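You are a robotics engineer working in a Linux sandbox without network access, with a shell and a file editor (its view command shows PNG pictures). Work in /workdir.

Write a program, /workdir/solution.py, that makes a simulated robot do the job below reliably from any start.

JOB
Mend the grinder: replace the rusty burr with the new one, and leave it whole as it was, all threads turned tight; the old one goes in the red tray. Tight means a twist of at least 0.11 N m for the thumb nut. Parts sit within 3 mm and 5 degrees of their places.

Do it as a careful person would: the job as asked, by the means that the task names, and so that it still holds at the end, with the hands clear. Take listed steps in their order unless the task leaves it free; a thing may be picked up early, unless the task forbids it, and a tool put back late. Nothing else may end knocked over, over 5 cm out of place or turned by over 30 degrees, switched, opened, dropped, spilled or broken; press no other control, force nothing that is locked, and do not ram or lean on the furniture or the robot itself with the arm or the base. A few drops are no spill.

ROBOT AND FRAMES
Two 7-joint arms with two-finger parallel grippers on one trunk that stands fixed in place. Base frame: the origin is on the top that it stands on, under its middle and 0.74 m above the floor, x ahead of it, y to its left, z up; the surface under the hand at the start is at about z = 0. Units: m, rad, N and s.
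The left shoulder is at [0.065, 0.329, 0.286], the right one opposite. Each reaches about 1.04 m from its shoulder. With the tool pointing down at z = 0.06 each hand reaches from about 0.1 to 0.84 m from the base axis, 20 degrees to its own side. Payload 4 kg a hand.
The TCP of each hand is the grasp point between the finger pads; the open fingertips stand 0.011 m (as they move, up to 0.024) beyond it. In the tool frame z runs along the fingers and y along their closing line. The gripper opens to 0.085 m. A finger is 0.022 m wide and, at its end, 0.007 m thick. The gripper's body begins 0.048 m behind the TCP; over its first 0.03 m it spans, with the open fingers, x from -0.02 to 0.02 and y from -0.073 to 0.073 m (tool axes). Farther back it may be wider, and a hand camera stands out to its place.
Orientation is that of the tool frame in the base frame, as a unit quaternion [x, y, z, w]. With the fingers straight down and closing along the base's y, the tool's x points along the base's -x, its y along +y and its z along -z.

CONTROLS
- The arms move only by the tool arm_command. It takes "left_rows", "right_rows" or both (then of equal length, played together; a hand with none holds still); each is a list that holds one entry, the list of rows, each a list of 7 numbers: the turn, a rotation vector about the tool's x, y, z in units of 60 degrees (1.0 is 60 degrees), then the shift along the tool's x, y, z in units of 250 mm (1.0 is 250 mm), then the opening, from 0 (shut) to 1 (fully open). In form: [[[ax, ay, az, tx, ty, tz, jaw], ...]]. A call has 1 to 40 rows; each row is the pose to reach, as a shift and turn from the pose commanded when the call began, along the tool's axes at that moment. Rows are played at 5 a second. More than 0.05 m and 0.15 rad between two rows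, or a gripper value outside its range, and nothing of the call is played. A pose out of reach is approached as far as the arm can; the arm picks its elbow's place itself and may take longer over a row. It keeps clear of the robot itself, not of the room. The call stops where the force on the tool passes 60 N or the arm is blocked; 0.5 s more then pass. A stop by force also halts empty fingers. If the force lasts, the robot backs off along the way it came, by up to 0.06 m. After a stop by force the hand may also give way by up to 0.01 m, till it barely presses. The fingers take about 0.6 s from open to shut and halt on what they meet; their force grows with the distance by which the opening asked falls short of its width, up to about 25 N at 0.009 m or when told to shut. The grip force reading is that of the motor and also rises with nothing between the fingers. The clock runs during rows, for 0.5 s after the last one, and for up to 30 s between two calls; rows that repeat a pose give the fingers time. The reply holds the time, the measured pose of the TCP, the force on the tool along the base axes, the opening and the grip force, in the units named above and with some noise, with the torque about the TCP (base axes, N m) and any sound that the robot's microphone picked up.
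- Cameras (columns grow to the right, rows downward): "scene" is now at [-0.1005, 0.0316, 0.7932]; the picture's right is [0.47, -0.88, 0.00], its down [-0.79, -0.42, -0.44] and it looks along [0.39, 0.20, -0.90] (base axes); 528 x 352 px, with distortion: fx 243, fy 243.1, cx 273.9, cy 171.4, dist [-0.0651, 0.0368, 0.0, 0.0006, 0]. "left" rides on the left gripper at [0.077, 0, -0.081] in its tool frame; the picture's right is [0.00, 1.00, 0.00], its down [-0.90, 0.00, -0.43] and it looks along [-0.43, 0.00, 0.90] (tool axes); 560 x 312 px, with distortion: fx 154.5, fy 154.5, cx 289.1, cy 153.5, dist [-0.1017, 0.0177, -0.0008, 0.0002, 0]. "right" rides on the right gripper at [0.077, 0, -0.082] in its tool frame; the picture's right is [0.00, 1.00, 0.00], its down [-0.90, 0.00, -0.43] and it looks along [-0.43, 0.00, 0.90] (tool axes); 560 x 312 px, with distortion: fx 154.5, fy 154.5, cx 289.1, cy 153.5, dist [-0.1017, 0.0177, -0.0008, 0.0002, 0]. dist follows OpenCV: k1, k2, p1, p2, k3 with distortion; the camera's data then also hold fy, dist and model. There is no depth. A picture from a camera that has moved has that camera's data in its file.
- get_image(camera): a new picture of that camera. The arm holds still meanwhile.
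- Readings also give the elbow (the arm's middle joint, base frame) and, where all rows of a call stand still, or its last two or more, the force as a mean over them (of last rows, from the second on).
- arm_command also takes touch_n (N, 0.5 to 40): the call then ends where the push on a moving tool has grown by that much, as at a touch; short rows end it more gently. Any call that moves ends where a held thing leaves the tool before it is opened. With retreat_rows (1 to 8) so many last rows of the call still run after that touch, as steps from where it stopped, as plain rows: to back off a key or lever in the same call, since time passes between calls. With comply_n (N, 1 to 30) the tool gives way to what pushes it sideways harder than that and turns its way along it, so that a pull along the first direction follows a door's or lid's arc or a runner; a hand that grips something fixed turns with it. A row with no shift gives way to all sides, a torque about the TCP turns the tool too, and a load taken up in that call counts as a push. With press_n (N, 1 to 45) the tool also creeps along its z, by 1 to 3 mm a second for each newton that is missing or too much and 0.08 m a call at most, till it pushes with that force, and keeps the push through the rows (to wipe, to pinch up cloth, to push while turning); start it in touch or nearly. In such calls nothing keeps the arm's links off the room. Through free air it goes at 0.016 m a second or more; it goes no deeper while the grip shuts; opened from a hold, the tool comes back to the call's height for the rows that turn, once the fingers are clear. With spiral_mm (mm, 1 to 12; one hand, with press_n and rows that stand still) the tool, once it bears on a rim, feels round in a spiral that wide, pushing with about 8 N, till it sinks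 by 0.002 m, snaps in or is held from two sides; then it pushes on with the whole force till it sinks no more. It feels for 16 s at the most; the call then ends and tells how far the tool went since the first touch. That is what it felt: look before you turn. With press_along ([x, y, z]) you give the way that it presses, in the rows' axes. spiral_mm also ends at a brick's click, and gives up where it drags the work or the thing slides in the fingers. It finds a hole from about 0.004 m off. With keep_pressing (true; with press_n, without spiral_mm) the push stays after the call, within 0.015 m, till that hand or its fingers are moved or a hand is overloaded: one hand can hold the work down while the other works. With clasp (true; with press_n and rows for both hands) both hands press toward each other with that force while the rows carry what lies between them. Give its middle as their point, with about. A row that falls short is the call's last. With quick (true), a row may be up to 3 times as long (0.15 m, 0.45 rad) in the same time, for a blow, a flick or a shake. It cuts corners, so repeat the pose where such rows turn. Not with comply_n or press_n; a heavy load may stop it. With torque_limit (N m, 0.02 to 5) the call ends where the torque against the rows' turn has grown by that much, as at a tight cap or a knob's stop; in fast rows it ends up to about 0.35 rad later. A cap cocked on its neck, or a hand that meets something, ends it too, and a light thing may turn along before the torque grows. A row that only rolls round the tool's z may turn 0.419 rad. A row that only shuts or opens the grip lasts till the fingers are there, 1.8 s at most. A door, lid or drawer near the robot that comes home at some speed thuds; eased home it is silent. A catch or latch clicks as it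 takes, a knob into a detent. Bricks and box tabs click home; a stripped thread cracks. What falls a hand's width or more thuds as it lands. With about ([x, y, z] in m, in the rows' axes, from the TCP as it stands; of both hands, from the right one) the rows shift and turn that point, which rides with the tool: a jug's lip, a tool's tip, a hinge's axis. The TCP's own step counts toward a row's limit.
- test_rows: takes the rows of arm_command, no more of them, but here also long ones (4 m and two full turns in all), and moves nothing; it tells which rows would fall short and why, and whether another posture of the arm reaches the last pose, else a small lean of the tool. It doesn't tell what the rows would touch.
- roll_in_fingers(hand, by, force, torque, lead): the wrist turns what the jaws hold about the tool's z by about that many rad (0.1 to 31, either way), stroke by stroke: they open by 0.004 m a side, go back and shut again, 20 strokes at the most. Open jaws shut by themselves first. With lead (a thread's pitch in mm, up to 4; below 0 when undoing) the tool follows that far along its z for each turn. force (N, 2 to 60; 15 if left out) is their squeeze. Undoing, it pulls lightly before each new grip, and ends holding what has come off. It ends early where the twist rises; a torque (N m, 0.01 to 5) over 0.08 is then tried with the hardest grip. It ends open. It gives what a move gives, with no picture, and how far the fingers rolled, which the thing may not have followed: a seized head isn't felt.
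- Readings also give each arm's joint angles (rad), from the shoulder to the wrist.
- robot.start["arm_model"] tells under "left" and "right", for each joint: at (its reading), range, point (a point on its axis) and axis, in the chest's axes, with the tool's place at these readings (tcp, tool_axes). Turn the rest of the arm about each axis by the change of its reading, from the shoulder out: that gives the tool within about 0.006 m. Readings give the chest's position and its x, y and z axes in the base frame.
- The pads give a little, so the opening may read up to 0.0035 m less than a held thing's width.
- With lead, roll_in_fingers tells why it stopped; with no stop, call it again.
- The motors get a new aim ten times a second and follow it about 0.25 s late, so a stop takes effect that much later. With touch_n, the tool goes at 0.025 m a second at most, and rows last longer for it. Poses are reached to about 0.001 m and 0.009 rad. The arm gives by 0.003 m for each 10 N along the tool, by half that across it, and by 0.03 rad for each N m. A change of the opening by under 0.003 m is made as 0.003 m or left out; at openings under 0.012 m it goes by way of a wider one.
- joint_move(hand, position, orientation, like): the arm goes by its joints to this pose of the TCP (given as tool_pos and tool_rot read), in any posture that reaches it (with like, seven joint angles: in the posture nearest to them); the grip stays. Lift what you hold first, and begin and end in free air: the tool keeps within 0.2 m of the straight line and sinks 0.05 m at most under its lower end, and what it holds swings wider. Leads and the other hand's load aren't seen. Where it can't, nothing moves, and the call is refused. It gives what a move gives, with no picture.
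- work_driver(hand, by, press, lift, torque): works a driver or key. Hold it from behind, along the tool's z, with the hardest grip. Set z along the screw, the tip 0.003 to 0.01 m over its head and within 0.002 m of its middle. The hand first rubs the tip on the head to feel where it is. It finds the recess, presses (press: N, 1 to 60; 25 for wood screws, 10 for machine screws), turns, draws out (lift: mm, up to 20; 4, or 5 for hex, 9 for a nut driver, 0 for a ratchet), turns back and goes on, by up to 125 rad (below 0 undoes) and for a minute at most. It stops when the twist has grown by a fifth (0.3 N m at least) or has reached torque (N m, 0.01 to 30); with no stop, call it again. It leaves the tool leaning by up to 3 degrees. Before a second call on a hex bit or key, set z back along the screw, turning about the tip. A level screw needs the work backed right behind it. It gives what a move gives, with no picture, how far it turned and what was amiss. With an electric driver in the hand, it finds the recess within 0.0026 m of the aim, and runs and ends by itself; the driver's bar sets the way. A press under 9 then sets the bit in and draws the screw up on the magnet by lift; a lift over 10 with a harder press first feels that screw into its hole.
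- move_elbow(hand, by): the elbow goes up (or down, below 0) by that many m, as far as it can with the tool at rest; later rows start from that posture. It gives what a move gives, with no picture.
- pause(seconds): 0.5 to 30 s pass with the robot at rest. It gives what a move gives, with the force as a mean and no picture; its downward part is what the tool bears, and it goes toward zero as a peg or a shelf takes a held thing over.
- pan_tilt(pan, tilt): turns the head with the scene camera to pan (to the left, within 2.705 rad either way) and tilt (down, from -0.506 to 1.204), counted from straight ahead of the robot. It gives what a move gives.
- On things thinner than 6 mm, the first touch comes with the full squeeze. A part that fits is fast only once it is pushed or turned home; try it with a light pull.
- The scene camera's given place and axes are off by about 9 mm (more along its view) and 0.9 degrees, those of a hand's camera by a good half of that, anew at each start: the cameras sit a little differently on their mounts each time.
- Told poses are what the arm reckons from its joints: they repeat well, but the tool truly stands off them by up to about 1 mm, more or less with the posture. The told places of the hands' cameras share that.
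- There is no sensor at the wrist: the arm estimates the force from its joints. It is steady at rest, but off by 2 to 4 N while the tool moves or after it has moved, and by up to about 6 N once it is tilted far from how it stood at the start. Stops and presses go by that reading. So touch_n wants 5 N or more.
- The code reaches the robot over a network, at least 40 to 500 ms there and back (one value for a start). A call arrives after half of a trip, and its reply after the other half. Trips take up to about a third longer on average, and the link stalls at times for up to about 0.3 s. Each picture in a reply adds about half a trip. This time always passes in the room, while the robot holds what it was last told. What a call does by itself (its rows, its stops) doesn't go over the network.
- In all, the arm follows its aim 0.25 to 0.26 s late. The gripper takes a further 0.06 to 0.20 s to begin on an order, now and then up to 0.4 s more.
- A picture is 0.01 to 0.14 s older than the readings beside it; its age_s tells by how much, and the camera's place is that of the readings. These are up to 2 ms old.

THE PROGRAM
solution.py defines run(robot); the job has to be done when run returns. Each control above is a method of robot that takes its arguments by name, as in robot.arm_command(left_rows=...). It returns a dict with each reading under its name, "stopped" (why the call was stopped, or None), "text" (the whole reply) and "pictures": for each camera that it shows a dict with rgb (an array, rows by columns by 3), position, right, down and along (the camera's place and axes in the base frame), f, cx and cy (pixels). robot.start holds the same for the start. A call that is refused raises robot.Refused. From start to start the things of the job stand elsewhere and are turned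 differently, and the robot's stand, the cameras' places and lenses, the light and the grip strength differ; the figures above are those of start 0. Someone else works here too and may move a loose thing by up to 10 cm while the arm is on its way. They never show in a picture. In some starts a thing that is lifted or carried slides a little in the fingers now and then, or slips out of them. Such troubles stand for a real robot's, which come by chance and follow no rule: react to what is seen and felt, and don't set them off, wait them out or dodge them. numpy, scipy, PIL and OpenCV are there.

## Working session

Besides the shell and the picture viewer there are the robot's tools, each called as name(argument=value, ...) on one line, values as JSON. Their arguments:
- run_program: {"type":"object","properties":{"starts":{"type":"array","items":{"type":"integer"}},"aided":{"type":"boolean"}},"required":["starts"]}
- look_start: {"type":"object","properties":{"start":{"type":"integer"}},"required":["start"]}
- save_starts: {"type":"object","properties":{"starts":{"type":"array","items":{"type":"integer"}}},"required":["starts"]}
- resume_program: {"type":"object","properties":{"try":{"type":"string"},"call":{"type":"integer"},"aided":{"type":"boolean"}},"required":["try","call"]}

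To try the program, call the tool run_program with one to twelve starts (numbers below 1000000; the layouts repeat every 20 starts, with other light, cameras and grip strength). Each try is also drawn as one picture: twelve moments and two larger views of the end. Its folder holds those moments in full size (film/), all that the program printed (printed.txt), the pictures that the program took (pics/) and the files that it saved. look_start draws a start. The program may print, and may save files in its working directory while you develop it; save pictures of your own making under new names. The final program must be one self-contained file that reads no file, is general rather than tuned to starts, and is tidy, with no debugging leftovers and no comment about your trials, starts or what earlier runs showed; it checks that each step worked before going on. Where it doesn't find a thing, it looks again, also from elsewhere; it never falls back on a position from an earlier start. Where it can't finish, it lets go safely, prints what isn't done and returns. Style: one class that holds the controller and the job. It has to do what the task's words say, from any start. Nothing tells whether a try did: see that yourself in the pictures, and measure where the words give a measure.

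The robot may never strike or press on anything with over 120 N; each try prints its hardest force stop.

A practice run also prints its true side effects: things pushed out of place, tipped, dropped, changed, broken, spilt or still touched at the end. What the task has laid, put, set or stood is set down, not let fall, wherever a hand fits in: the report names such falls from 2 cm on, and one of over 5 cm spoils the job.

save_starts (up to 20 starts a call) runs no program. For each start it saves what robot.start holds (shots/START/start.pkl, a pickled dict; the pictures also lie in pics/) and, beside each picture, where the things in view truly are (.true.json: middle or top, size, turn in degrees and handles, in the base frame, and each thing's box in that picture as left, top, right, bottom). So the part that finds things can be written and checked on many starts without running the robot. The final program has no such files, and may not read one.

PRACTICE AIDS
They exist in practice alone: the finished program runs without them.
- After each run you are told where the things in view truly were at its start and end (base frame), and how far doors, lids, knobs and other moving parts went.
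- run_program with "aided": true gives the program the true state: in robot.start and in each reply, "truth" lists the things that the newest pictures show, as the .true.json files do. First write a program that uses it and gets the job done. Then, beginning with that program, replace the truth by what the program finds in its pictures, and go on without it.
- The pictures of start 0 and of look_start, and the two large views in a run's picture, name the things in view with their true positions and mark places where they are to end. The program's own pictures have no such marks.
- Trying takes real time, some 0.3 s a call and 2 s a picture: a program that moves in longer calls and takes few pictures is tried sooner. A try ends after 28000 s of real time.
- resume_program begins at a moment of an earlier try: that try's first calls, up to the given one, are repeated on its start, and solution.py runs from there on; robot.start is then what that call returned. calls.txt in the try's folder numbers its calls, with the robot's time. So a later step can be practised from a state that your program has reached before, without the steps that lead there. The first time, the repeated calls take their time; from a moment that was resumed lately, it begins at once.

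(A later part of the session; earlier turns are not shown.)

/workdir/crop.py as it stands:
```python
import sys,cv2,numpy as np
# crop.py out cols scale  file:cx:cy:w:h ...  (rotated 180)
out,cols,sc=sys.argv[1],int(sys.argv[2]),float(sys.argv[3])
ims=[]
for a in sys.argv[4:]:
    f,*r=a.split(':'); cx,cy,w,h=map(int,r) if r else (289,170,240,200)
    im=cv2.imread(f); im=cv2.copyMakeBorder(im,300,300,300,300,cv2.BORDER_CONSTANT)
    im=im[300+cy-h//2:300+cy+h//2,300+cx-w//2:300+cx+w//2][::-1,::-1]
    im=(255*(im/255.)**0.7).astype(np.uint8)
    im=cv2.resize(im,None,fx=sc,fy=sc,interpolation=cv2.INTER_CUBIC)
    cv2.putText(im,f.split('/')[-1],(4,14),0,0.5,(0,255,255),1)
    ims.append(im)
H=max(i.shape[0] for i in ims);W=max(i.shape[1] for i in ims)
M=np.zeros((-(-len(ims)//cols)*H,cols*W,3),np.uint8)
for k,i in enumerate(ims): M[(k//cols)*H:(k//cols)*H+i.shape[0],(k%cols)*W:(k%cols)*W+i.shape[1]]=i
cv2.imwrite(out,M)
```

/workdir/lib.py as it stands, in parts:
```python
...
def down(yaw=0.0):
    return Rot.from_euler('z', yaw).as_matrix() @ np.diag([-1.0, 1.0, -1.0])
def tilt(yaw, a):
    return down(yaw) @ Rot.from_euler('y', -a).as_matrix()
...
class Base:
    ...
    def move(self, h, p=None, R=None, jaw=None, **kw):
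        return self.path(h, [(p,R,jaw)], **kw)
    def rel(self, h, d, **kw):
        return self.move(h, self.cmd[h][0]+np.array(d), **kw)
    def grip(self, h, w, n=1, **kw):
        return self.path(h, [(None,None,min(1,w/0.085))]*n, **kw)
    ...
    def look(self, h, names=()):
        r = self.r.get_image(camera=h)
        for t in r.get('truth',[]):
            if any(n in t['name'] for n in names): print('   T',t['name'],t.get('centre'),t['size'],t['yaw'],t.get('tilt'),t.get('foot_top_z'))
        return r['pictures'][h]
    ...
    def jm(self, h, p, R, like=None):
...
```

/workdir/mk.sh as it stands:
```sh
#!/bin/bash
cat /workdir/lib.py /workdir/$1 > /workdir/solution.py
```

View /workdir/pics/m.png

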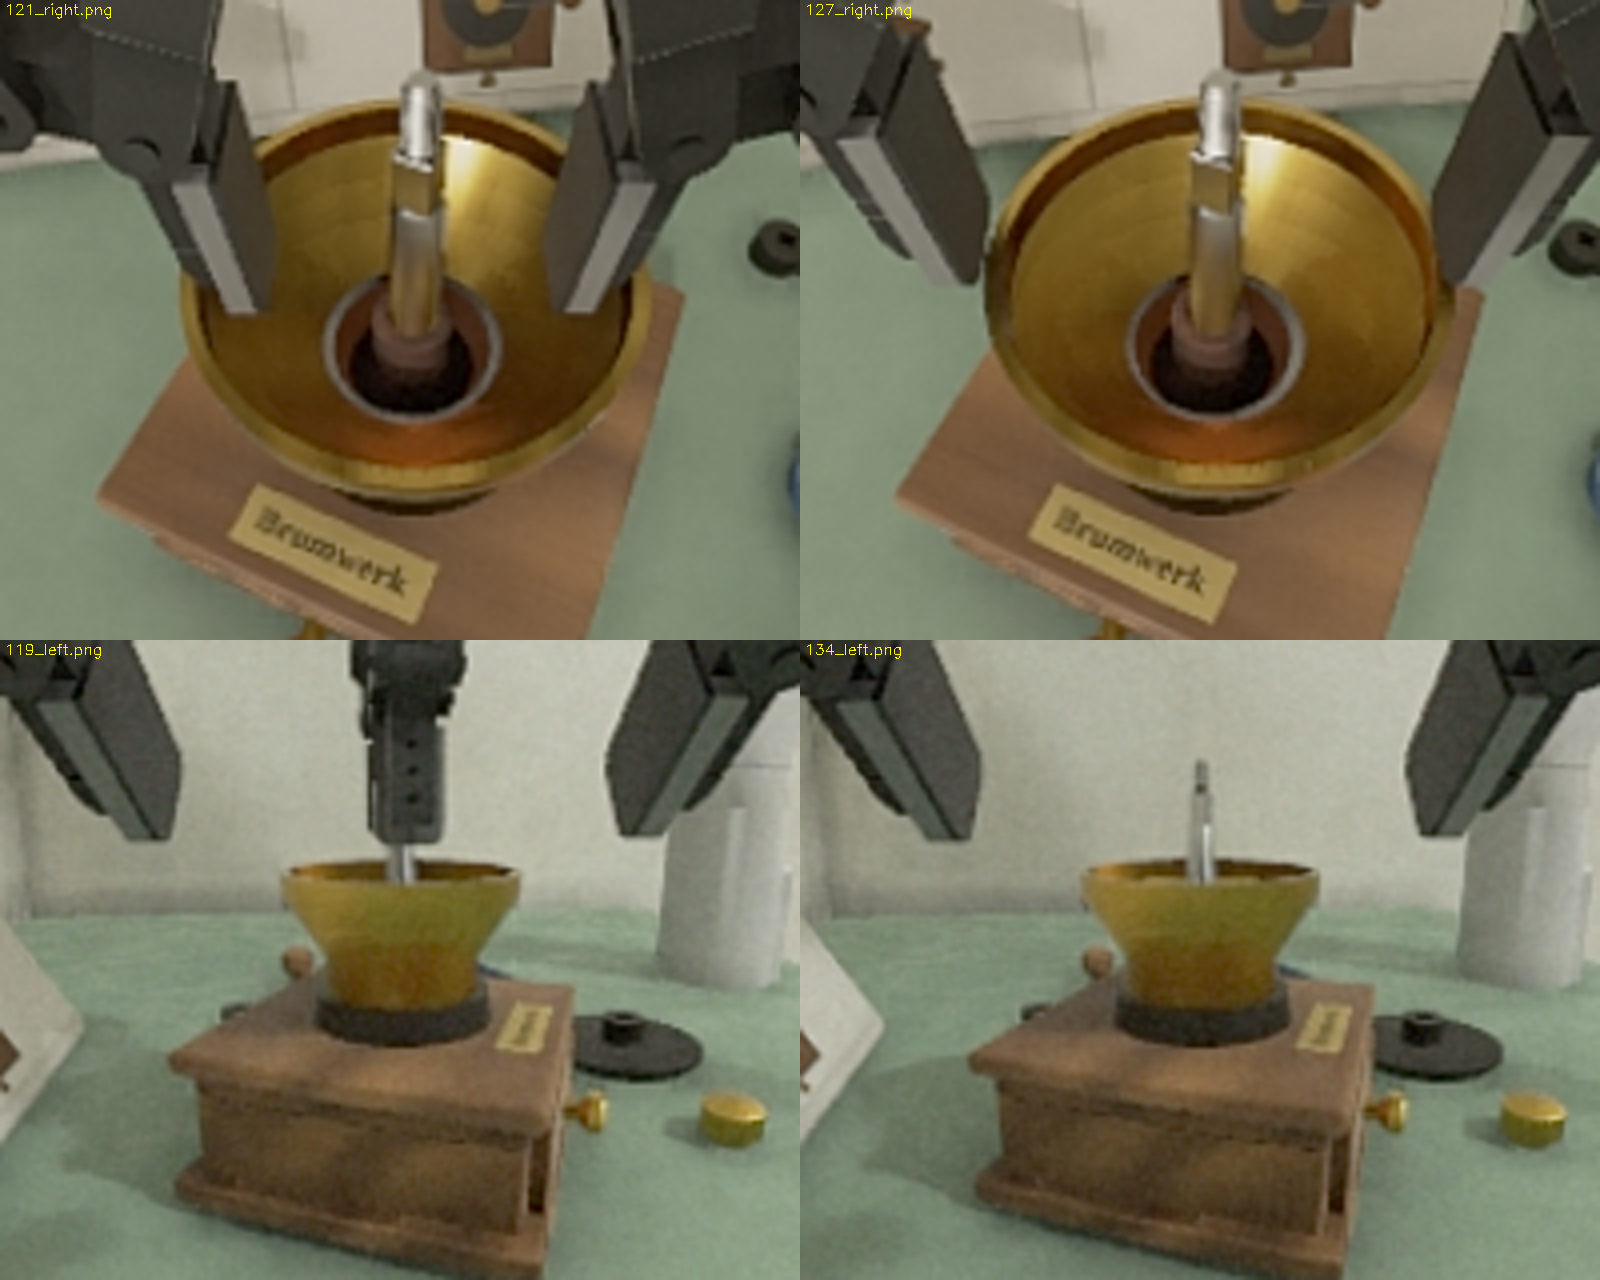

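```bash
cd /workdir && cat > e7.py <<'E'

def run(robot):
    b = Base(robot)
    h='right'
    g = np.array([0.348,-0.088,0.0]); gy=math.radians(-114)
    b.move(h,g+[0,0,0.15],down(0),0.055/0.085)
    b.jm('left',[0.36,0.03,0.15],tilt(-1.65,0.9))
    b.move(h,g+[0,0,0.133])
    b.move(h,g+[0,0,0.127],touch_n=5)
    for w in (0.066,0.070,0.074,0.078):
        b.grip(h,w,2)
    b.look(h,['mill hopper'])
    b.rel(h,[0,0,0.008],step=0.004)
    b.look(h,['mill hopper'])
    b.rel(h,[0,0,0.02],step=0.008)
    b.look(h,['mill hopper','ring']); b.look('left')
    b.rel(h,[0,0,-0.028],step=0.008,touch_n=6)
    b.grip(h,0.055)
    b.move(h,g+[0,0,0.19])
    b.move(h,g+[0.0432,0,0.19],down(-math.pi/2),0.018/0.085)
    b.move(h,g+[0.0432,0,0.145])
    b.move(h,g+[0.0432,0,0.135],touch_n=6)
    b.grip(h,0)
    b.look(h,['mill hopper']); b.look('left')
    b.rel(h,[0,0,0.016],step=0.004)
    b.look(h,['mill hopper']); b.look('left')
    b.rel(h,[0,0,0.08],step=0.02)
    b.look(h,['mill hopper','ring']); b.look('left')
    b.rel(h,[0.0,-0.1,0.0])
    b.rel(h,[0.0,0.1,0.0])
    b.look(h,['mill hopper','ring']); b.look('left')
E
./mk.sh e7.py
```

```text
(no output)
```

resume_program(try="runs/008_start10", call=85, aided=true)

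```text
start 10: the program ran to its end; ended at 233 s after 33 calls; force stops 0; side effects: mill hopper is still touched; picture: runs/010_start10/film.png
truly, at the start (base frame, m): coffee grinder middle [0.348, -0.088, 0.079], turned -114.0 degrees; grounds drawer middle [0.329, -0.08, 0.031], turned -114.0 degrees; new burr middle [0.309, -0.305, 0.022], turned 23.0 degrees; mill hopper middle [0.348, -0.088, 0.097], turned -114.0 degrees; hopper cover middle [0.348, -0.088, 0.125], turned -114.0 degrees; mill crank middle [0.331, -0.127, 0.153], turned -114.0 degrees; thumb nut middle [0.348, -0.088, 0.157], turned -114.0 degrees; scrap tray top [0.326, 0.28, 0.004], turned -78.0 degrees; mill leaflet middle [0.608, -0.021, 0.133], turned -82.0 degrees; spares tray middle [0.309, -0.305, 0.006], turned -67.0 degrees; red tray middle [0.326, 0.28, 0.013], turned -78.0 degrees
truly, at the end (base frame, m): coffee grinder middle [0.348, -0.088, 0.079], turned -114.0 degrees; grounds drawer middle [0.33, -0.08, 0.031], turned -114.0 degrees; new burr middle [0.309, -0.305, 0.022], turned 23.0 degrees; ring burr middle [0.349, -0.088, 0.074], turned -114.0 degrees; mill hopper middle [0.349, -0.088, 0.192], turned -114.0 degrees; hopper cover middle [0.211, -0.179, 0.012], turned -112.0 degrees; mill crank middle [0.424, -0.29, 0.017], turned -114.0 degrees; thumb nut middle [0.203, -0.08, 0.01], turned -42.0 degrees; rusty burr middle [0.348, -0.088, 0.08], turned -114.0 degrees; scrap tray top [0.326, 0.28, 0.004], turned -78.0 degrees; mill leaflet middle [0.608, -0.021, 0.133], turned -82.0 degrees; red tray middle [0.326, 0.28, 0.013], turned -78.0 degrees; spares tray middle [0.309, -0.305, 0.006], turned -67.0 degrees
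0.4, 0.3, -0.3] T [-0.18, -0.04, 0.16] gap 0.0792 0.1   
   T mill hopper [0.35, -0.088, 0.097] [0.09, 0.09, 0.045] -114.0 0 [0.074, 0.12]
 r t 207.0 [0.3483, -0.0882, 0.1344] yaw 0.3 e [ 0.3 -0.2 -0.6] F [-1.0, 0.0, -2.0] T [0.01, -0.18, 0.07] gap 0.0792 0.1   
   T mill hopper [0.35, -0.088, 0.104] [0.09, 0.09, 0.045] -114.0 1 [0.081, 0.127]
 r t 208.9 [0.3481, -0.088, 0.1547] yaw 0.3 e [ 0.1  0.  -0.3] F [0.9, 1.1, -2.6] T [-0.07, 0.21, -0.04] gap 0.0792 0.1   
   T ring burr [0.349, -0.088, 0.074] [0.051, 0.051, 0.023] -114.0 0 [0.062, 0.085]
   T mill hopper [0.35, -0.088, 0.125] [0.09, 0.09, 0.045] -114.0 1 [0.102, 0.148]
 r t 211.8 [0.3485, -0.0879, 0.1269] yaw 0.3 e [ 0.5  0.1 -0.1] F [0.4, -0.4, -1.2] T [0.04, 0.06, 0.01] gap 0.0792 0.0   
 r t 213.5 [0.3477, -0.0882, 0.1271] yaw 0.5 e [-0.3 -0.2  0.1] F [-0.1, 0.4, -1.4] T [0.04, 0.08, 0.11] gap 0.0552 0.0   
 r t 214.7 [0.3481, -0.0875, 0.1902] yaw 0.5 e [0.1 0.5 0.2] F [-0.5, -0.3, -2.1] T [0.11, -0.03, 0.03] gap 0.0552 0.0   
 r t 218.1 [0.3911, -0.0877, 0.1903] yaw -89.8 e [-0.1  0.3  0.3] F [0.5, -0.7, -0.2] T [0.12, 0.23, -0.04] gap 0.0179 0.0   
 r t 219.4 [0.3915, -0.0873, 0.145] yaw -89.7 e [0.3 0.7 0. ] F [-0.7, -0.3, 0.2] T [0.15, 0.0, 0.0] gap 0.0179 0.0   
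 r t 220.6 [0.3907, -0.088, 0.1354] yaw -89.7 e [-0.5  0.   0.4] F [0.5, 0.0, 1.4] T [-0.02, 0.15, 0.05] gap 0.0179 0.1   
 r t 221.8 [0.391, -0.0876, 0.1352] yaw -89.7 e [-0.2  0.4  0.2] F [0.3, -0.2, 1.3] T [-0.04, 0.02, 0.05] gap 0.0045 34.7   
   T mill hopper [0.349, -0.088, 0.097] [0.09, 0.09, 0.045] -114.0 0 [0.074, 0.119]
 r t 224.7 [0.3912, -0.0883, 0.1512] yaw -89.7 e [ 0.  -0.3  0.2] F [-0.1, -0.5, -1.8] T [0.14, 0.02, 0.19] gap 0.0045 34.3   
   T mill hopper [0.35, -0.088, 0.113] [0.09, 0.09, 0.045] -114.0 0 [0.09, 0.135]
 r t 227.4 [0.3914, -0.0879, 0.2314] yaw -89.7 e [0.2 0.1 0.4] F [-0.1, 0.1, -2.1] T [-0.07, 0.09, 0.1] gap 0.0045 34.6   
   T ring burr [0.349, -0.088, 0.074] [0.051, 0.051, 0.023] -114.0 0 [0.062, 0.085]
   T mill hopper [0.35, -0.088, 0.192] [0.09, 0.09, 0.045] -114.0 0 [0.17, 0.215]
 r t 229.8 [0.3919, -0.1883, 0.2317] yaw -89.7 e [ 0.7 -0.3  0.7] F [0.0, 1.6, -2.8] T [-0.22, 0.15, -0.03] gap 0.0045 34.7   
 r t 232.0 [0.3909, -0.0876, 0.2312] yaw -89.7 e [-0.3  0.4  0.2] F [0.5, -1.5, -1.5] T [0.19, 0.16, 0.14] gap 0.0045 35.2   
   T ring burr [0.349, -0.088, 0.074] [0.051, 0.051, 0.023] -114.0 0 [0.062, 0.085]
   T mill hopper [0.349, -0.088, 0.193] [0.09, 0.09, 0.045] -114.0 1 [0.169, 0.216]
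```

```bash
cd /workdir; head -22 runs/010*/printed.txt; ls runs/010*/pics/*.png | xargs -n1 basename | tr '\n' ' '
```

```text
 r t 189.3 [0.3479, -0.0885, 0.1501] yaw -0.1 e [-0.1 -0.5  0.1] F [-1.3, -0.3, -2.2] T [0.01, -0.15, 0.13] gap 0.0552 0.1   
jm roll l t 197.4 [0.3601, 0.0298, 0.1501] yaw -94.8 e [ 0.1 -0.2  0.1] F [-0.8, -0.5, -0.7] T [-0.14, -0.09, -0.08] gap 0.0851 0.0   [-0.443, 0.792, -0.901, 2.229, 2.129, -0.347, 2.382]
 r t 198.5 [0.3476, -0.0879, 0.1332] yaw 0.5 e [-0.4  0.1  0.2] F [-1.0, -0.8, -0.3] T [-0.04, 0.1, 0.07] gap 0.0552 0.0   
 r t 199.5 [0.3487, -0.0879, 0.1274] yaw 0.3 e [0.7 0.1 0.4] F [-1.3, 0.6, -0.1] T [-0.23, -0.06, 0.25] gap 0.0552 0.2   
 r t 200.9 [0.3485, -0.088, 0.127] yaw 0.3 e [0.5 0.  0. ] F [-1.2, 0.2, -1.0] T [-0.18, -0.04, 0.26] gap 0.0664 0.1   
 r t 202.2 [0.3481, -0.088, 0.1267] yaw 0.3 e [ 0.1  0.  -0.3] F [-1.7, 0.4, -1.1] T [-0.21, -0.03, 0.25] gap 0.0707 0.0   
 r t 203.4 [0.3479, -0.088, 0.1269] yaw 0.3 e [-0.1  0.  -0.1] F [-1.3, 0.2, -1.3] T [-0.17, -0.07, 0.2] gap 0.0752 0.1   
 r t 205.1 [0.348, -0.0881, 0.1268] yaw 0.3 e [ 0.  -0.1 -0.2] F [-0.4, 0.3, -0.3] T [-0.18, -0.04, 0.16] gap 0.0792 0.1   
   T mill hopper [0.35, -0.088, 0.097] [0.09, 0.09, 0.045] -114.0 0 [0.074, 0.12]
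 r t 207.0 [0.3483, -0.0882, 0.1344] yaw 0.3 e [ 0.3 -0.2 -0.6] F [-1.0, 0.0, -2.0] T [0.01, -0.18, 0.07] gap 0.0792 0.1   
   T mill hopper [0.35, -0.088, 0.104] [0.09, 0.09, 0.045] -114.0 1 [0.081, 0.127]
 r t 208.9 [0.3481, -0.088, 0.1547] yaw 0.3 e [ 0.1  0.  -0.3] F [0.9, 1.1, -2.6] T [-0.07, 0.21, -0.04] gap 0.0792 0.1   
   T ring burr [0.349, -0.088, 0.074] [0.051, 0.051, 0.023] -114.0 0 [0.062, 0.085]
   T mill hopper [0.35, -0.088, 0.125] [0.09, 0.09, 0.045] -114.0 1 [0.102, 0.148]
 r t 211.8 [0.3485, -0.0879, 0.1269] yaw 0.3 e [ 0.5  0.1 -0.1] F [0.4, -0.4, -1.2] T [0.04, 0.06, 0.01] gap 0.0792 0.0   
 r t 213.5 [0.3477, -0.0882, 0.1271] yaw 0.5 e [-0.3 -0.2  0.1] F [-0.1, 0.4, -1.4] T [0.04, 0.08, 0.11] gap 0.0552 0.0   
 r t 214.7 [0.3481, -0.0875, 0.1902] yaw 0.5 e [0.1 0.5 0.2] F [-0.5, -0.3, -2.1] T [0.11, -0.03, 0.03] gap 0.0552 0.0   
 r t 218.1 [0.3911, -0.0877, 0.1903] yaw -89.8 e [-0.1  0.3  0.3] F [0.5, -0.7, -0.2] T [0.12, 0.23, -0.04] gap 0.0179 0.0   
 r t 219.4 [0.3915, -0.0873, 0.145] yaw -89.7 e [0.3 0.7 0. ] F [-0.7, -0.3, 0.2] T [0.15, 0.0, 0.0] gap 0.0179 0.0   
 r t 220.6 [0.3907, -0.088, 0.1354] yaw -89.7 e [-0.5  0.   0.4] F [0.5, 0.0, 1.4] T [-0.02, 0.15, 0.05] gap 0.0179 0.1   
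 r t 221.8 [0.391, -0.0876, 0.1352] yaw -89.7 e [-0.2  0.4  0.2] F [0.3, -0.2, 1.3] T [-0.04, 0.02, 0.05] gap 0.0045 34.7   
   T mill hopper [0.349, -0.088, 0.097] [0.09, 0.09, 0.045] -114.0 0 [0.074, 0.119]
116_left.png 126_right.png 128_right.png 131_right.png 132_left.png 141_right.png 142_left.png 144_right.png 145_left.png 147_right.png 148_left.png 151_right.png 153_left.png 
```

```bash
cd /workdir; P=runs/010_start10/pics; python3 crop.py pics/m.png 3 3 $P/131_right.png:289:170:200:160 $P/132_left.png:289:170:200:160 $P/141_right.png:240:170:200:160 $P/144_right.png:240:170:200:160 $P/151_right.png:240:150:200:160 $P/153_left.png:289:190:200:160
```

```text
(no output)
```

View /workdir/pics/m.png

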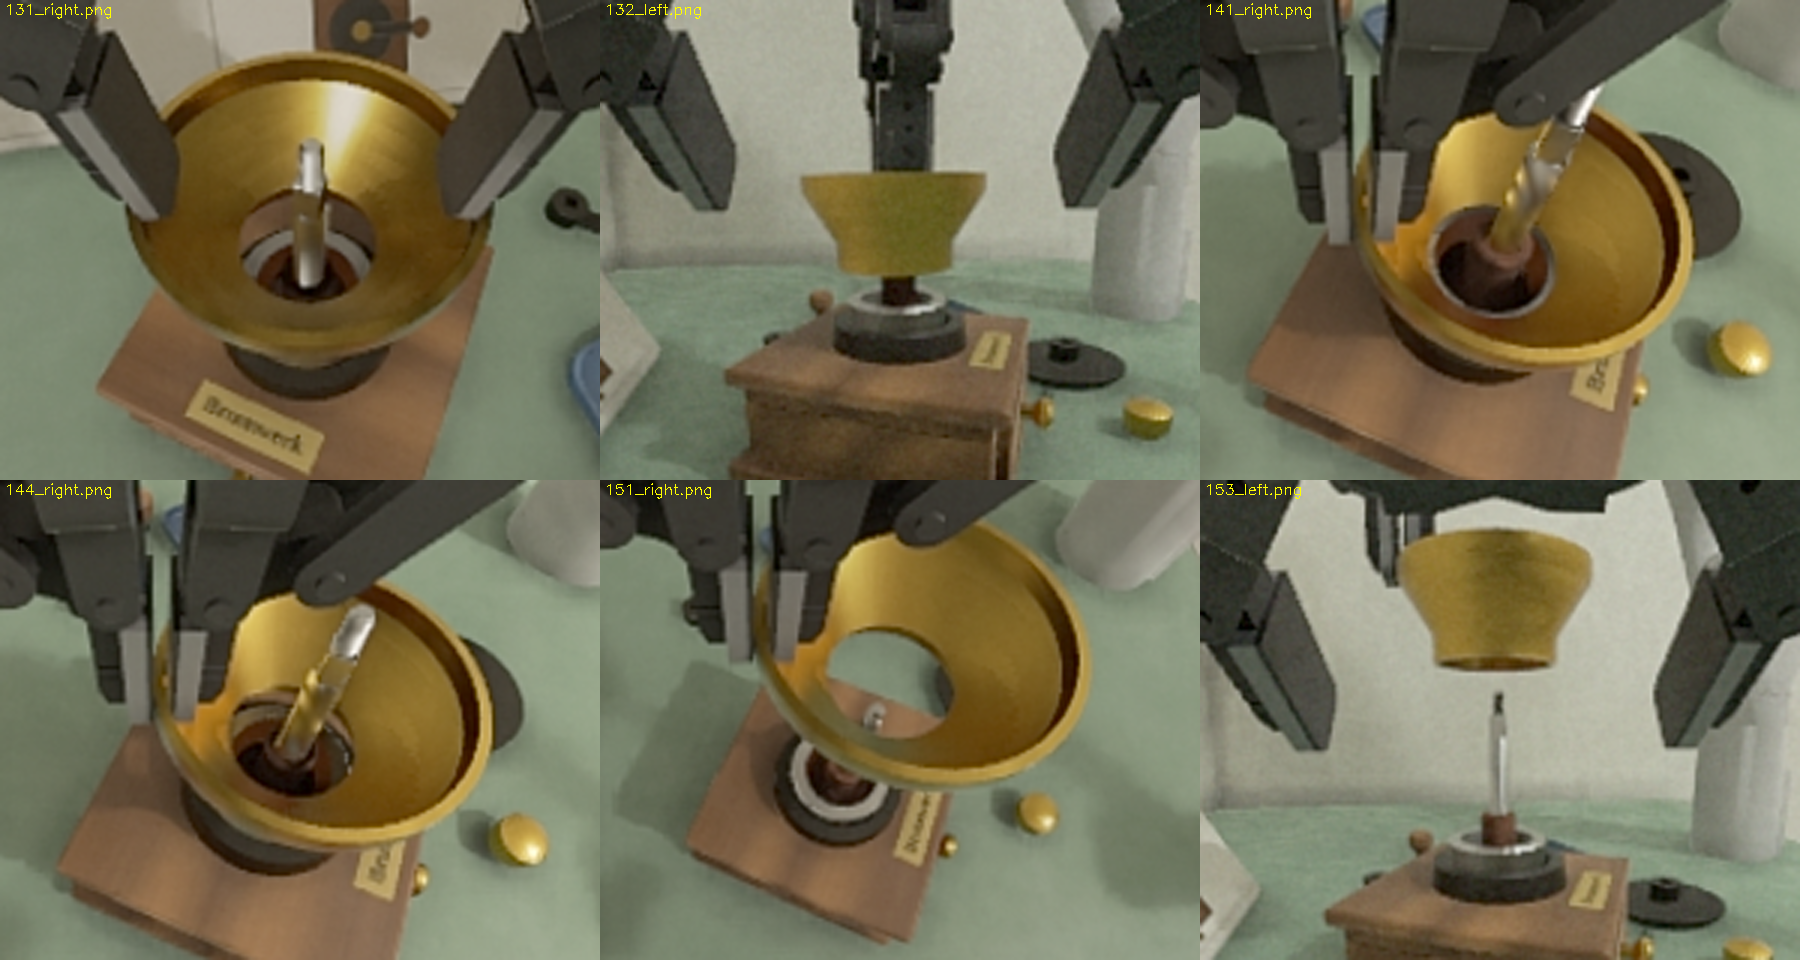

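```bash
cd /workdir && cat > kin.py <<'E'

def rotv(v):
    return cv2.Rodrigues(np.asarray(v, float))[0]

def logr(R):
    return Rot.from_matrix(R).as_rotvec()

class Arm:
    def __init__(self, start, hand):
        m = start['arm_model'][hand]
        C, o = np.array(start['chest axes']).T, np.array(start['chest position'])
        self.at = np.array(m['at']); self.range = np.array(m['range'])
        self.point = np.array(m['point']) @ C.T + o
        self.axis = np.array(m['axis']) @ C.T
        self.axis /= np.linalg.norm(self.axis, axis=1)[:, None]
        self.tcp = C @ np.array(m['tcp']) + o
        self.R = Rot.from_matrix(C @ np.array(m['tool_axes']).T).as_matrix()
        self.side = np.sign(self.axis[0, 2])
    def fk(self, q):
        R, t = np.eye(3), np.zeros(3)
        P, A = np.empty((7, 3)), np.empty((7, 3))
        for i in range(7):
            P[i], A[i] = R @ self.point[i] + t, R @ self.axis[i]
            R = R @ rotv(self.axis[i] * (q[i] - self.at[i]))
            t = P[i] - R @ self.point[i]
        return R @ self.tcp + t, R @ self.R, P, A
    def jac(self, q):
        p, R, P, A = self.fk(q)
        return p, R, np.vstack([np.cross(A, p - P).T, A.T])
    def ik(self, p, R, q=None):
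        if q is None:
            w = p - 0.3095*R[:,2] - self.point[1]
            d = min(np.linalg.norm(w), 0.734)
            el = math.acos(np.clip((d*d-0.4208**2-0.3143**2)/(2*0.4208*0.3143),-1,1))
            sh = math.atan2(math.hypot(w[0],w[1]), w[2]) - math.atan2(0.3143*math.sin(el), 0.4208+0.3143*math.cos(el))
            q = np.array([self.side*math.atan2(w[1],w[0]), sh, 0, el, 0, 1.0, 0])
            _,_,P,A = self.fk(q)
            z = R[:,2]
            q[5] = math.acos(np.clip(A[4]@z*np.sign(A[4]@(P[5]-P[3])),-1,1))
            n = np.cross(P[5]-P[3], z); 
            q[4] = math.atan2(np.cross(A[5],n)@A[4], A[5]@n)
            _,Q,P,A = self.fk(q)
            q[6] = math.atan2(np.cross(Q[:,0],R[:,0])@A[6], Q[:,0]@R[:,0])
        q = np.array(q,float); free=[0,1,3,4,5,6]
        for _ in range(20):
            pp,Q,J = self.jac(q)
            e = np.r_[p-pp, logr(R@Q.T)]
            if np.abs(e).max()<1e-4: return (q+np.pi)%(2*np.pi)-np.pi
            J=J[:,free]
            q[free] += np.clip(np.linalg.solve(J.T@J+1e-5*np.eye(6), J.T@e),-0.4,0.4)
        return None
E
cat > t1.py <<'E'
exec(open('lib.py').read()); exec(open('kin.py').read())
import pickle
np.set_printoptions(precision=3,suppress=True,linewidth=150)
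for s in range(20):
    d=pickle.load(open(f'shots/{s}/start.pkl','rb'))
    print(s,np.array(d['left_joint angles']),np.array(d['right_joint angles']), np.array(d['arm_model']['right']['point'][1]))
d=pickle.load(open('shots/10/start.pkl','rb'))
A=Arm(d,'right'); L=Arm(d,'left')
def track(A,q,wps,wr=1.0):
    q=np.array(q,float)
    for p,R in wps:
        for _ in range(5):
            pp,Q,J=A.jac(q); e=np.r_[p-pp,logr(R@Q.T)]
            free=np.ones(7,bool)
            for k in range(2):
                dq=np.zeros(7); dq[free]=np.linalg.pinv(J[:,free])@e
                bad=(q+dq>A.range[:,1])|(q+dq<A.range[:,0])
                if not bad.any(): break
                free&=~bad
            q=q+dq
    return q
q=np.array([2.904,-0.89,1.567,1.97,0.929,1.319,2.091]); p,R,_,_=A.fk(q); print(p)
q=track(A,q,[(p,rotv([0,0,-a])@R) for a in np.linspace(0,4.4,40)]); print(q,'vs [3.058, -0.483, 2.135, 1.965, 0.497, 0.963, -1.831]')
q=np.array([3.058,-0.483,2.135,1.965,0.497,0.963,-1.831]); p,R,_,_=A.fk(q); print(p)
q=track(A,q,[(p,rotv([0,0,a])@R) for a in np.linspace(0,4.4,40)]); print(q,'vs [3.007,-1.278,1.199,1.963,1.143,1.782,1.812]')
q=np.array(d['right_joint angles']); p,R,_,_=A.fk(q)
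wp=[(p+(np.array([.348,-.088,.26])-p)*t,R) for t in np.linspace(0,1,20)]+[(np.array([.348,-.088,z]),R) for z in np.linspace(.26,.175,10)]+[(np.array([.348,-.088,.175]),rotv([0,0,a])@R) for a in np.linspace(0,.6,10)]
print(track(A,q,wp),'vs [2.904,-0.89,1.567,1.97,0.929,1.319,2.091]')
for arm in (A,L):
  for yaw in (0,-2,2):
    for a in (0,-0.5): print(yaw,a,arm.ik(np.array([.348,-.088,.175]),tilt(yaw,a)))
E
python3 t1.py
```

```text
0 [ 1.738 -0.576  1.255  1.71   0.543  1.62   2.632] [ 0.911  0.454  0.051  1.321 -0.023  1.368  2.283] [ 0.064 -0.333  0.   ]
1 [ 1.237 -0.175  0.67   1.653  0.105  1.623  2.571] [ 0.449  0.209 -0.297  1.405  0.061  1.536  2.403] [ 0.062 -0.335  0.   ]
2 [-0.148  0.312 -0.796  1.426  0.222  1.497  2.503] [-0.489  0.52  -1.138  1.417  0.468  1.497  2.512] [ 0.058 -0.335  0.   ]
3 [-0.082  0.213 -0.565  1.508  0.113  1.454  2.655] [ 0.129  0.11  -0.515  1.52   0.054  1.525  2.498] [ 0.061 -0.335  0.   ]
4 [ 0.661  0.457  0.03   1.054 -0.014  1.628  2.506] [ 0.332  0.197  0.901  1.546 -0.155  1.471 -2.567] [ 0.062 -0.335  0.   ]
5 [ 0.051  0.279 -0.515  1.471  0.14   1.426  2.573] [-0.257  0.339 -0.899  1.571  0.267  1.363  2.47 ] [ 0.059 -0.335  0.   ]
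6 [ 0.494  0.302  1.091  1.592 -0.272  1.41  -2.52 ] [ 0.433  0.469 -0.361  1.1    0.161  1.595  2.386] [ 0.062 -0.335  0.   ]
7 [ 1.117 -0.147  0.579  1.632  0.079  1.634  2.604] [ 0.677  0.264 -0.077  1.196  0.019  1.682  2.395] [ 0.063 -0.334  0.   ]
8 [ 0.374  0.407 -0.34   1.182  0.131  1.574  2.454] [-0.754  0.562 -1.391  1.546  0.553  1.496  2.496] [ 0.056 -0.334  0.   ]
9 [-0.457  0.08  -0.724  1.686  0.054  1.395  2.869] [ 0.695  0.237 -0.023  1.3    0.005  1.604  2.423] [ 0.063 -0.334  0.   ]
10 [ 0.22   0.632 -0.574  1.012  0.328  1.578  2.443] [ 2.018 -0.443  1.276  1.616  0.424  1.655  2.407] [ 0.065 -0.328  0.   ]
11 [ 0.393  0.457 -0.408  1.045  0.178  1.669  2.396] [-0.817  0.567 -1.477  1.517  0.564  1.566  2.494] [ 0.056 -0.334  0.   ]
12 [ 0.456  0.209 -0.286  1.401  0.058  1.539  2.403] [ 1.461 -0.188  0.833  1.653  0.141  1.618  2.51 ] [ 0.065 -0.331  0.   ]
13 [ 0.271  0.14  -0.405  1.485  0.056  1.531  2.466] [-0.658  0.311 -1.279  1.532  0.295  1.518  2.517] [ 0.057 -0.334  0.   ]
14 [ 0.059  0.237  0.75   1.337 -0.161  1.63  -2.473] [ 0.721  0.55  -0.002  0.911  0.002  1.681  2.419] [ 0.064 -0.334  0.   ]
15 [ 0.538  0.197 -0.176  1.279  0.035  1.667  2.435] [-0.709  0.372 -1.442  1.456  0.368  1.63   2.44 ] [ 0.057 -0.334  0.   ]
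16 [ 0.34   0.105  0.682  1.51  -0.066  1.55  -2.801] [ 0.874  0.415  0.044  1.379 -0.017  1.347  2.311] [ 0.064 -0.333  0.   ]
17 [ 0.283  0.183 -0.449  1.426  0.08   1.55   2.412] [ 0.503  0.009 -0.019  1.522  0.     1.611  2.62 ] [ 0.063 -0.335  0.   ]
18 [ 0.319  0.175 -0.396  1.45   0.066  1.531  2.429] [ 2.094 -0.518  1.278  1.682  0.496  1.614  2.306] [ 0.065 -0.327  0.   ]
19 [ 2.014 -0.635  1.403  1.723  0.627  1.546  2.473] [ 0.737  0.29  -0.024  1.37   0.007  1.48   2.375] [ 0.064 -0.334  0.   ]
[ 0.347 -0.087  0.175]
[ 3.052 -0.502  2.109  1.956  0.514  0.984 -1.846] vs [3.058, -0.483, 2.135, 1.965, 0.497, 0.963, -1.831]
[ 0.348 -0.089  0.175]
[ 3.    -1.26   1.218  1.966  1.143  1.759  1.814] vs [3.007,-1.278,1.199,1.963,1.143,1.782,1.812]
[ 2.933 -0.673  1.814  1.964  0.739  1.117  2.306] vs [2.904,-0.89,1.567,1.97,0.929,1.319,2.091]
0 0 [0.695 0.324 0.    1.937 0.    0.881 2.446]
0 -0.5 [ 0.504  0.616  0.     1.575 -0.237  1.402  2.732]
-2 0 [0.695 0.324 0.    1.937 0.    0.881 0.446]
-2 -0.5 [ 0.437  0.158  0.     2.358 -0.959  0.389  1.563]
2 0 [ 0.695  0.324  0.     1.937  0.     0.881 -1.837]
2 -0.5 [ 1.027  0.505  0.     1.786  0.442  1.185 -2.407]
0 0 [0.965 0.585 0.    1.49  0.    1.066 2.177]
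0 -0.5 [ 0.761  0.841  0.     1.121 -0.337  1.557  2.45 ]
-2 0 [ 0.964  0.586  0.     1.49   0.     1.066 -2.106]
-2 -0.5 [ 1.18   0.825  0.     1.154  0.359  1.523 -2.405]
2 0 [0.965 0.586 0.    1.49  0.    1.066 0.177]
2 -0.5 [ 0.893  0.366  0.     2.036 -0.443  0.279  0.648]
```

```bash
cd /workdir && cat > mk.sh <<'E'
#!/bin/bash
cat /workdir/lib.py /workdir/kin.py /workdir/$1 > /workdir/solution.py
E
cat > e8.py <<'E'

def run(robot):
    b = Base(robot)
    h='right'
    print('arm_model' in robot.start)
    g = np.array([0.348,-0.088,0.0]); gy=math.radians(-114)
    Z=lambda z: np.array([0,0,z])
    b.move(h,g+Z(0.22),down(0),0.018/0.085)
    b.jm('left',[0.15,0.33,1.0],tilt(0,1.4),like=[0,-0.2,0,0.5,0,1.4,2.5])
    b.jm(h,g+[0.0432,0,0.2],down(-math.pi/2),like=[0.65,0.35,0,1.8,0,0.95,0.9])
    b.look(h)
    b.move(h,g+[0.0432,0,0.135])
    b.grip(h,0)
    b.rel(h,Z(0.016),step=0.008)
    b.rel(h,Z(0.08))
    s=np.array([0.38,0.10,0])
    b.jm(h,s+[0.0432,0,0.231],down(-math.pi/2),like=[0.85,0.5,0,1.5,0,1.1,0.7])
    b.look(h,['mill hopper'])
    b.move(h,s+[0.0432,0,0.066])
    b.move(h,s+[0.0432,0,0.058],touch_n=5)
    b.grip(h,0.018)
    b.rel(h,Z(0.03)); b.look(h,['mill hopper'])
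    b.rel(h,Z(0.13))
    yaw=-0.87; R=tilt(yaw,-math.radians(30)); u=np.array([math.cos(yaw),math.sin(yaw),0])
    b.move(h,g+0.004*u+Z(0.22),R,0.066/0.085)
    b.move(h,g+0.004*u+Z(0.17)); b.look(h)
    b.move(h,g+0.004*u+Z(0.099),step=0.02,touch_n=10); b.look(h)
    b.grip(h,0); b.look(h,['ring'])
    b.rel(h,Z(0.016),step=0.008); b.look(h,['ring','rusty'])
    b.rel(h,Z(0.095)); b.look(h,['ring'])
    s=np.array([0.24,0.08,0])
    b.move(h,s+Z(0.21)); b.move(h,s+Z(0.042)); b.look(h)
    b.move(h,s+Z(0.034),touch_n=5)
    b.grip(h,0.066); b.rel(h,Z(0.03)); b.look(h,['ring'])
    b.rel(h,Z(0.14))
    b.move(h,g+0.006*u+Z(0.20),R,0.034/0.085)
    b.move(h,g+0.006*u+Z(0.17)); b.look(h)
    b.move(h,g+0.006*u+Z(0.112),step=0.02,touch_n=10); b.look(h)
    b.grip(h,0); b.look(h,['rusty'])
    b.rel(h,Z(0.016),step=0.008); b.look(h,['rusty'])
    b.rel(h,Z(0.095)); b.look(h,['rusty','grinder'])
    b.rel(h,0.06*u); b.look(h)
    b.rel(h,-0.06*u)
    for off in (0.0008,0.0015,0.0025):
        b.move(h,g+(0.006+off)*u+Z(0.213))
        b.move(h,g+(0.006+off)*u+Z(0.17),touch_n=6); b.look(h,['rusty','grinder'])
        b.move(h,g+(0.006+off)*u+Z(0.213))
E
./mk.sh e8.py
```

```text
(no output)
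```

resume_program(try="runs/008_start10", call=85, aided=true)

```text
start 10: the program ran to its end; ended at 264 s after 61 calls; force stops 1, the hardest at 68 N; side effects: none; picture: runs/011_start10/film.png
truly, at the start (base frame, m): coffee grinder middle [0.348, -0.088, 0.079], turned -114.0 degrees; grounds drawer middle [0.329, -0.08, 0.031], turned -114.0 degrees; new burr middle [0.309, -0.305, 0.022], turned 23.0 degrees; mill hopper middle [0.348, -0.088, 0.097], turned -114.0 degrees; hopper cover middle [0.348, -0.088, 0.125], turned -114.0 degrees; mill crank middle [0.331, -0.127, 0.153], turned -114.0 degrees; thumb nut middle [0.348, -0.088, 0.157], turned -114.0 degrees; scrap tray top [0.326, 0.28, 0.004], turned -78.0 degrees; mill leaflet middle [0.608, -0.021, 0.133], turned -82.0 degrees; spares tray middle [0.309, -0.305, 0.006], turned -67.0 degrees; red tray middle [0.326, 0.28, 0.013], turned -78.0 degrees
truly, at the end (base frame, m): coffee grinder middle [0.254, 0.101, 0.079], turned -124.0 degrees; grounds drawer middle [0.237, 0.112, 0.031], turned -124.0 degrees; new burr middle [0.309, -0.305, 0.022], turned 23.0 degrees; ring burr middle [0.254, 0.1, 0.074], turned -124.0 degrees; mill hopper middle [0.253, 0.099, 0.097], turned -166.0 degrees; hopper cover middle [0.211, -0.179, 0.012], turned -112.0 degrees; mill crank middle [0.424, -0.29, 0.017], turned -114.0 degrees; thumb nut middle [0.203, -0.08, 0.01], turned -42.0 degrees; rusty burr middle [0.254, 0.1, 0.08], turned -125.0 degrees; scrap tray top [0.325, 0.281, 0.004], turned -78.0 degrees; mill leaflet middle [0.608, -0.021, 0.133], turned -82.0 degrees; red tray middle [0.325, 0.281, 0.013], turned -78.0 degrees; spares tray middle [0.309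, -0.305, 0.006], turned -67.0 degrees
['stops so far: 1, the hardest at 68 N'] 
   T coffee grinder [0.254, 0.101, 0.079] [0.132, 0.132, 0.159] -124.0 0 [0.0, 0.159]
   T rusty burr [0.254, 0.1, 0.08] [0.041, 0.041, 0.036] -125.0 0 [0.062, 0.098]
 r t 246.1 [0.3904, -0.1365, 0.2227] yaw -49.6 e [-0.2  1.9 -0.3] F [-0.1, 0.3, -0.8] T [-0.04, -0.03, 0.06] gap 0.0 30.5  ['stops so far: 1, the hardest at 68 N'] 
 r t 247.8 [0.3513, -0.0904, 0.2226] yaw -49.7 e [-0.6  2.2 -0.4] F [0.4, -1.2, -0.3] T [0.02, -0.01, -0.02] gap 0.0 30.1  ['stops so far: 1, the hardest at 68 N'] 
 r t 248.8 [0.3518, -0.09, 0.213] yaw -49.7 e [-0.6  3.2  0. ] F [-0.6, -0.9, 0.3] T [0.04, -0.07, 0.01] gap 0.0 30.0  ['stops so far: 1, the hardest at 68 N'] 
 r t 251.3 [0.3517, -0.0903, 0.17] yaw -49.7 e [-0.7  2.9  0. ] F [-0.8, 0.2, 0.1] T [-0.11, -0.07, 0.03] gap 0.0 30.5  ['stops so far: 1, the hardest at 68 N'] 
   T coffee grinder [0.254, 0.101, 0.079] [0.132, 0.132, 0.159] -124.0 0 [0.0, 0.159]
   T rusty burr [0.254, 0.1, 0.08] [0.041, 0.041, 0.036] -125.0 0 [0.062, 0.098]
 r t 253.1 [0.3521, -0.0905, 0.2138] yaw -49.8 e [-0.3  2.7  0.8] F [-0.9, -0.7, -1.5] T [-0.02, -0.04, -0.05] gap 0.0 30.4  ['stops so far: 1, the hardest at 68 N'] 
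 r t 254.1 [0.3529, -0.0915, 0.2133] yaw -49.7 e [0.1 2.2 0.3] F [-1.2, -0.5, -0.9] T [-0.05, -0.2, 0.02] gap 0.0 30.1  ['stops so far: 1, the hardest at 68 N'] 
 r t 256.7 [0.352, -0.0913, 0.17] yaw -49.7 e [-0.8  2.4  0. ] F [-0.6, -1.0, -0.6] T [0.15, 0.0, 0.02] gap 0.0 29.9  ['stops so far: 1, the hardest at 68 N'] 
   T coffee grinder [0.254, 0.101, 0.079] [0.132, 0.132, 0.159] -124.0 0 [0.0, 0.159]
   T rusty burr [0.254, 0.1, 0.08] [0.041, 0.041, 0.036] -125.0 0 [0.062, 0.098]
 r t 258.5 [0.3525, -0.0912, 0.213] yaw -49.8 e [-0.3  2.5  0. ] F [-0.1, 0.2, -1.6] T [0.09, 0.05, 0.0] gap 0.0 30.2  ['stops so far: 1, the hardest at 68 N'] 
 r t 259.6 [0.3534, -0.0923, 0.2128] yaw -49.7 e [-0.1  2.2 -0.2] F [-0.1, 0.3, -1.5] T [0.1, 0.02, 0.0] gap 0.0 29.7  ['stops so far: 1, the hardest at 68 N'] 
 r t 262.1 [0.3527, -0.0919, 0.1701] yaw -49.7 e [-0.8  2.6  0.1] F [0.0, -0.1, 0.0] T [-0.03, 0.08, 0.07] gap 0.0 30.4  ['stops so far: 1, the hardest at 68 N'] 
   T coffee grinder [0.254, 0.101, 0.079] [0.132, 0.132, 0.159] -124.0 0 [0.0, 0.159]
   T rusty burr [0.254, 0.1, 0.08] [0.041, 0.041, 0.036] -125.0 0 [0.062, 0.098]
 r t 263.8 [0.3528, -0.0922, 0.2135] yaw -49.8 e [-0.7  2.3  0.5] F [0.0, 0.5, -0.7] T [-0.18, 0.07, 0.03] gap 0.0 30.0  ['stops so far: 1, the hardest at 68 N']
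```

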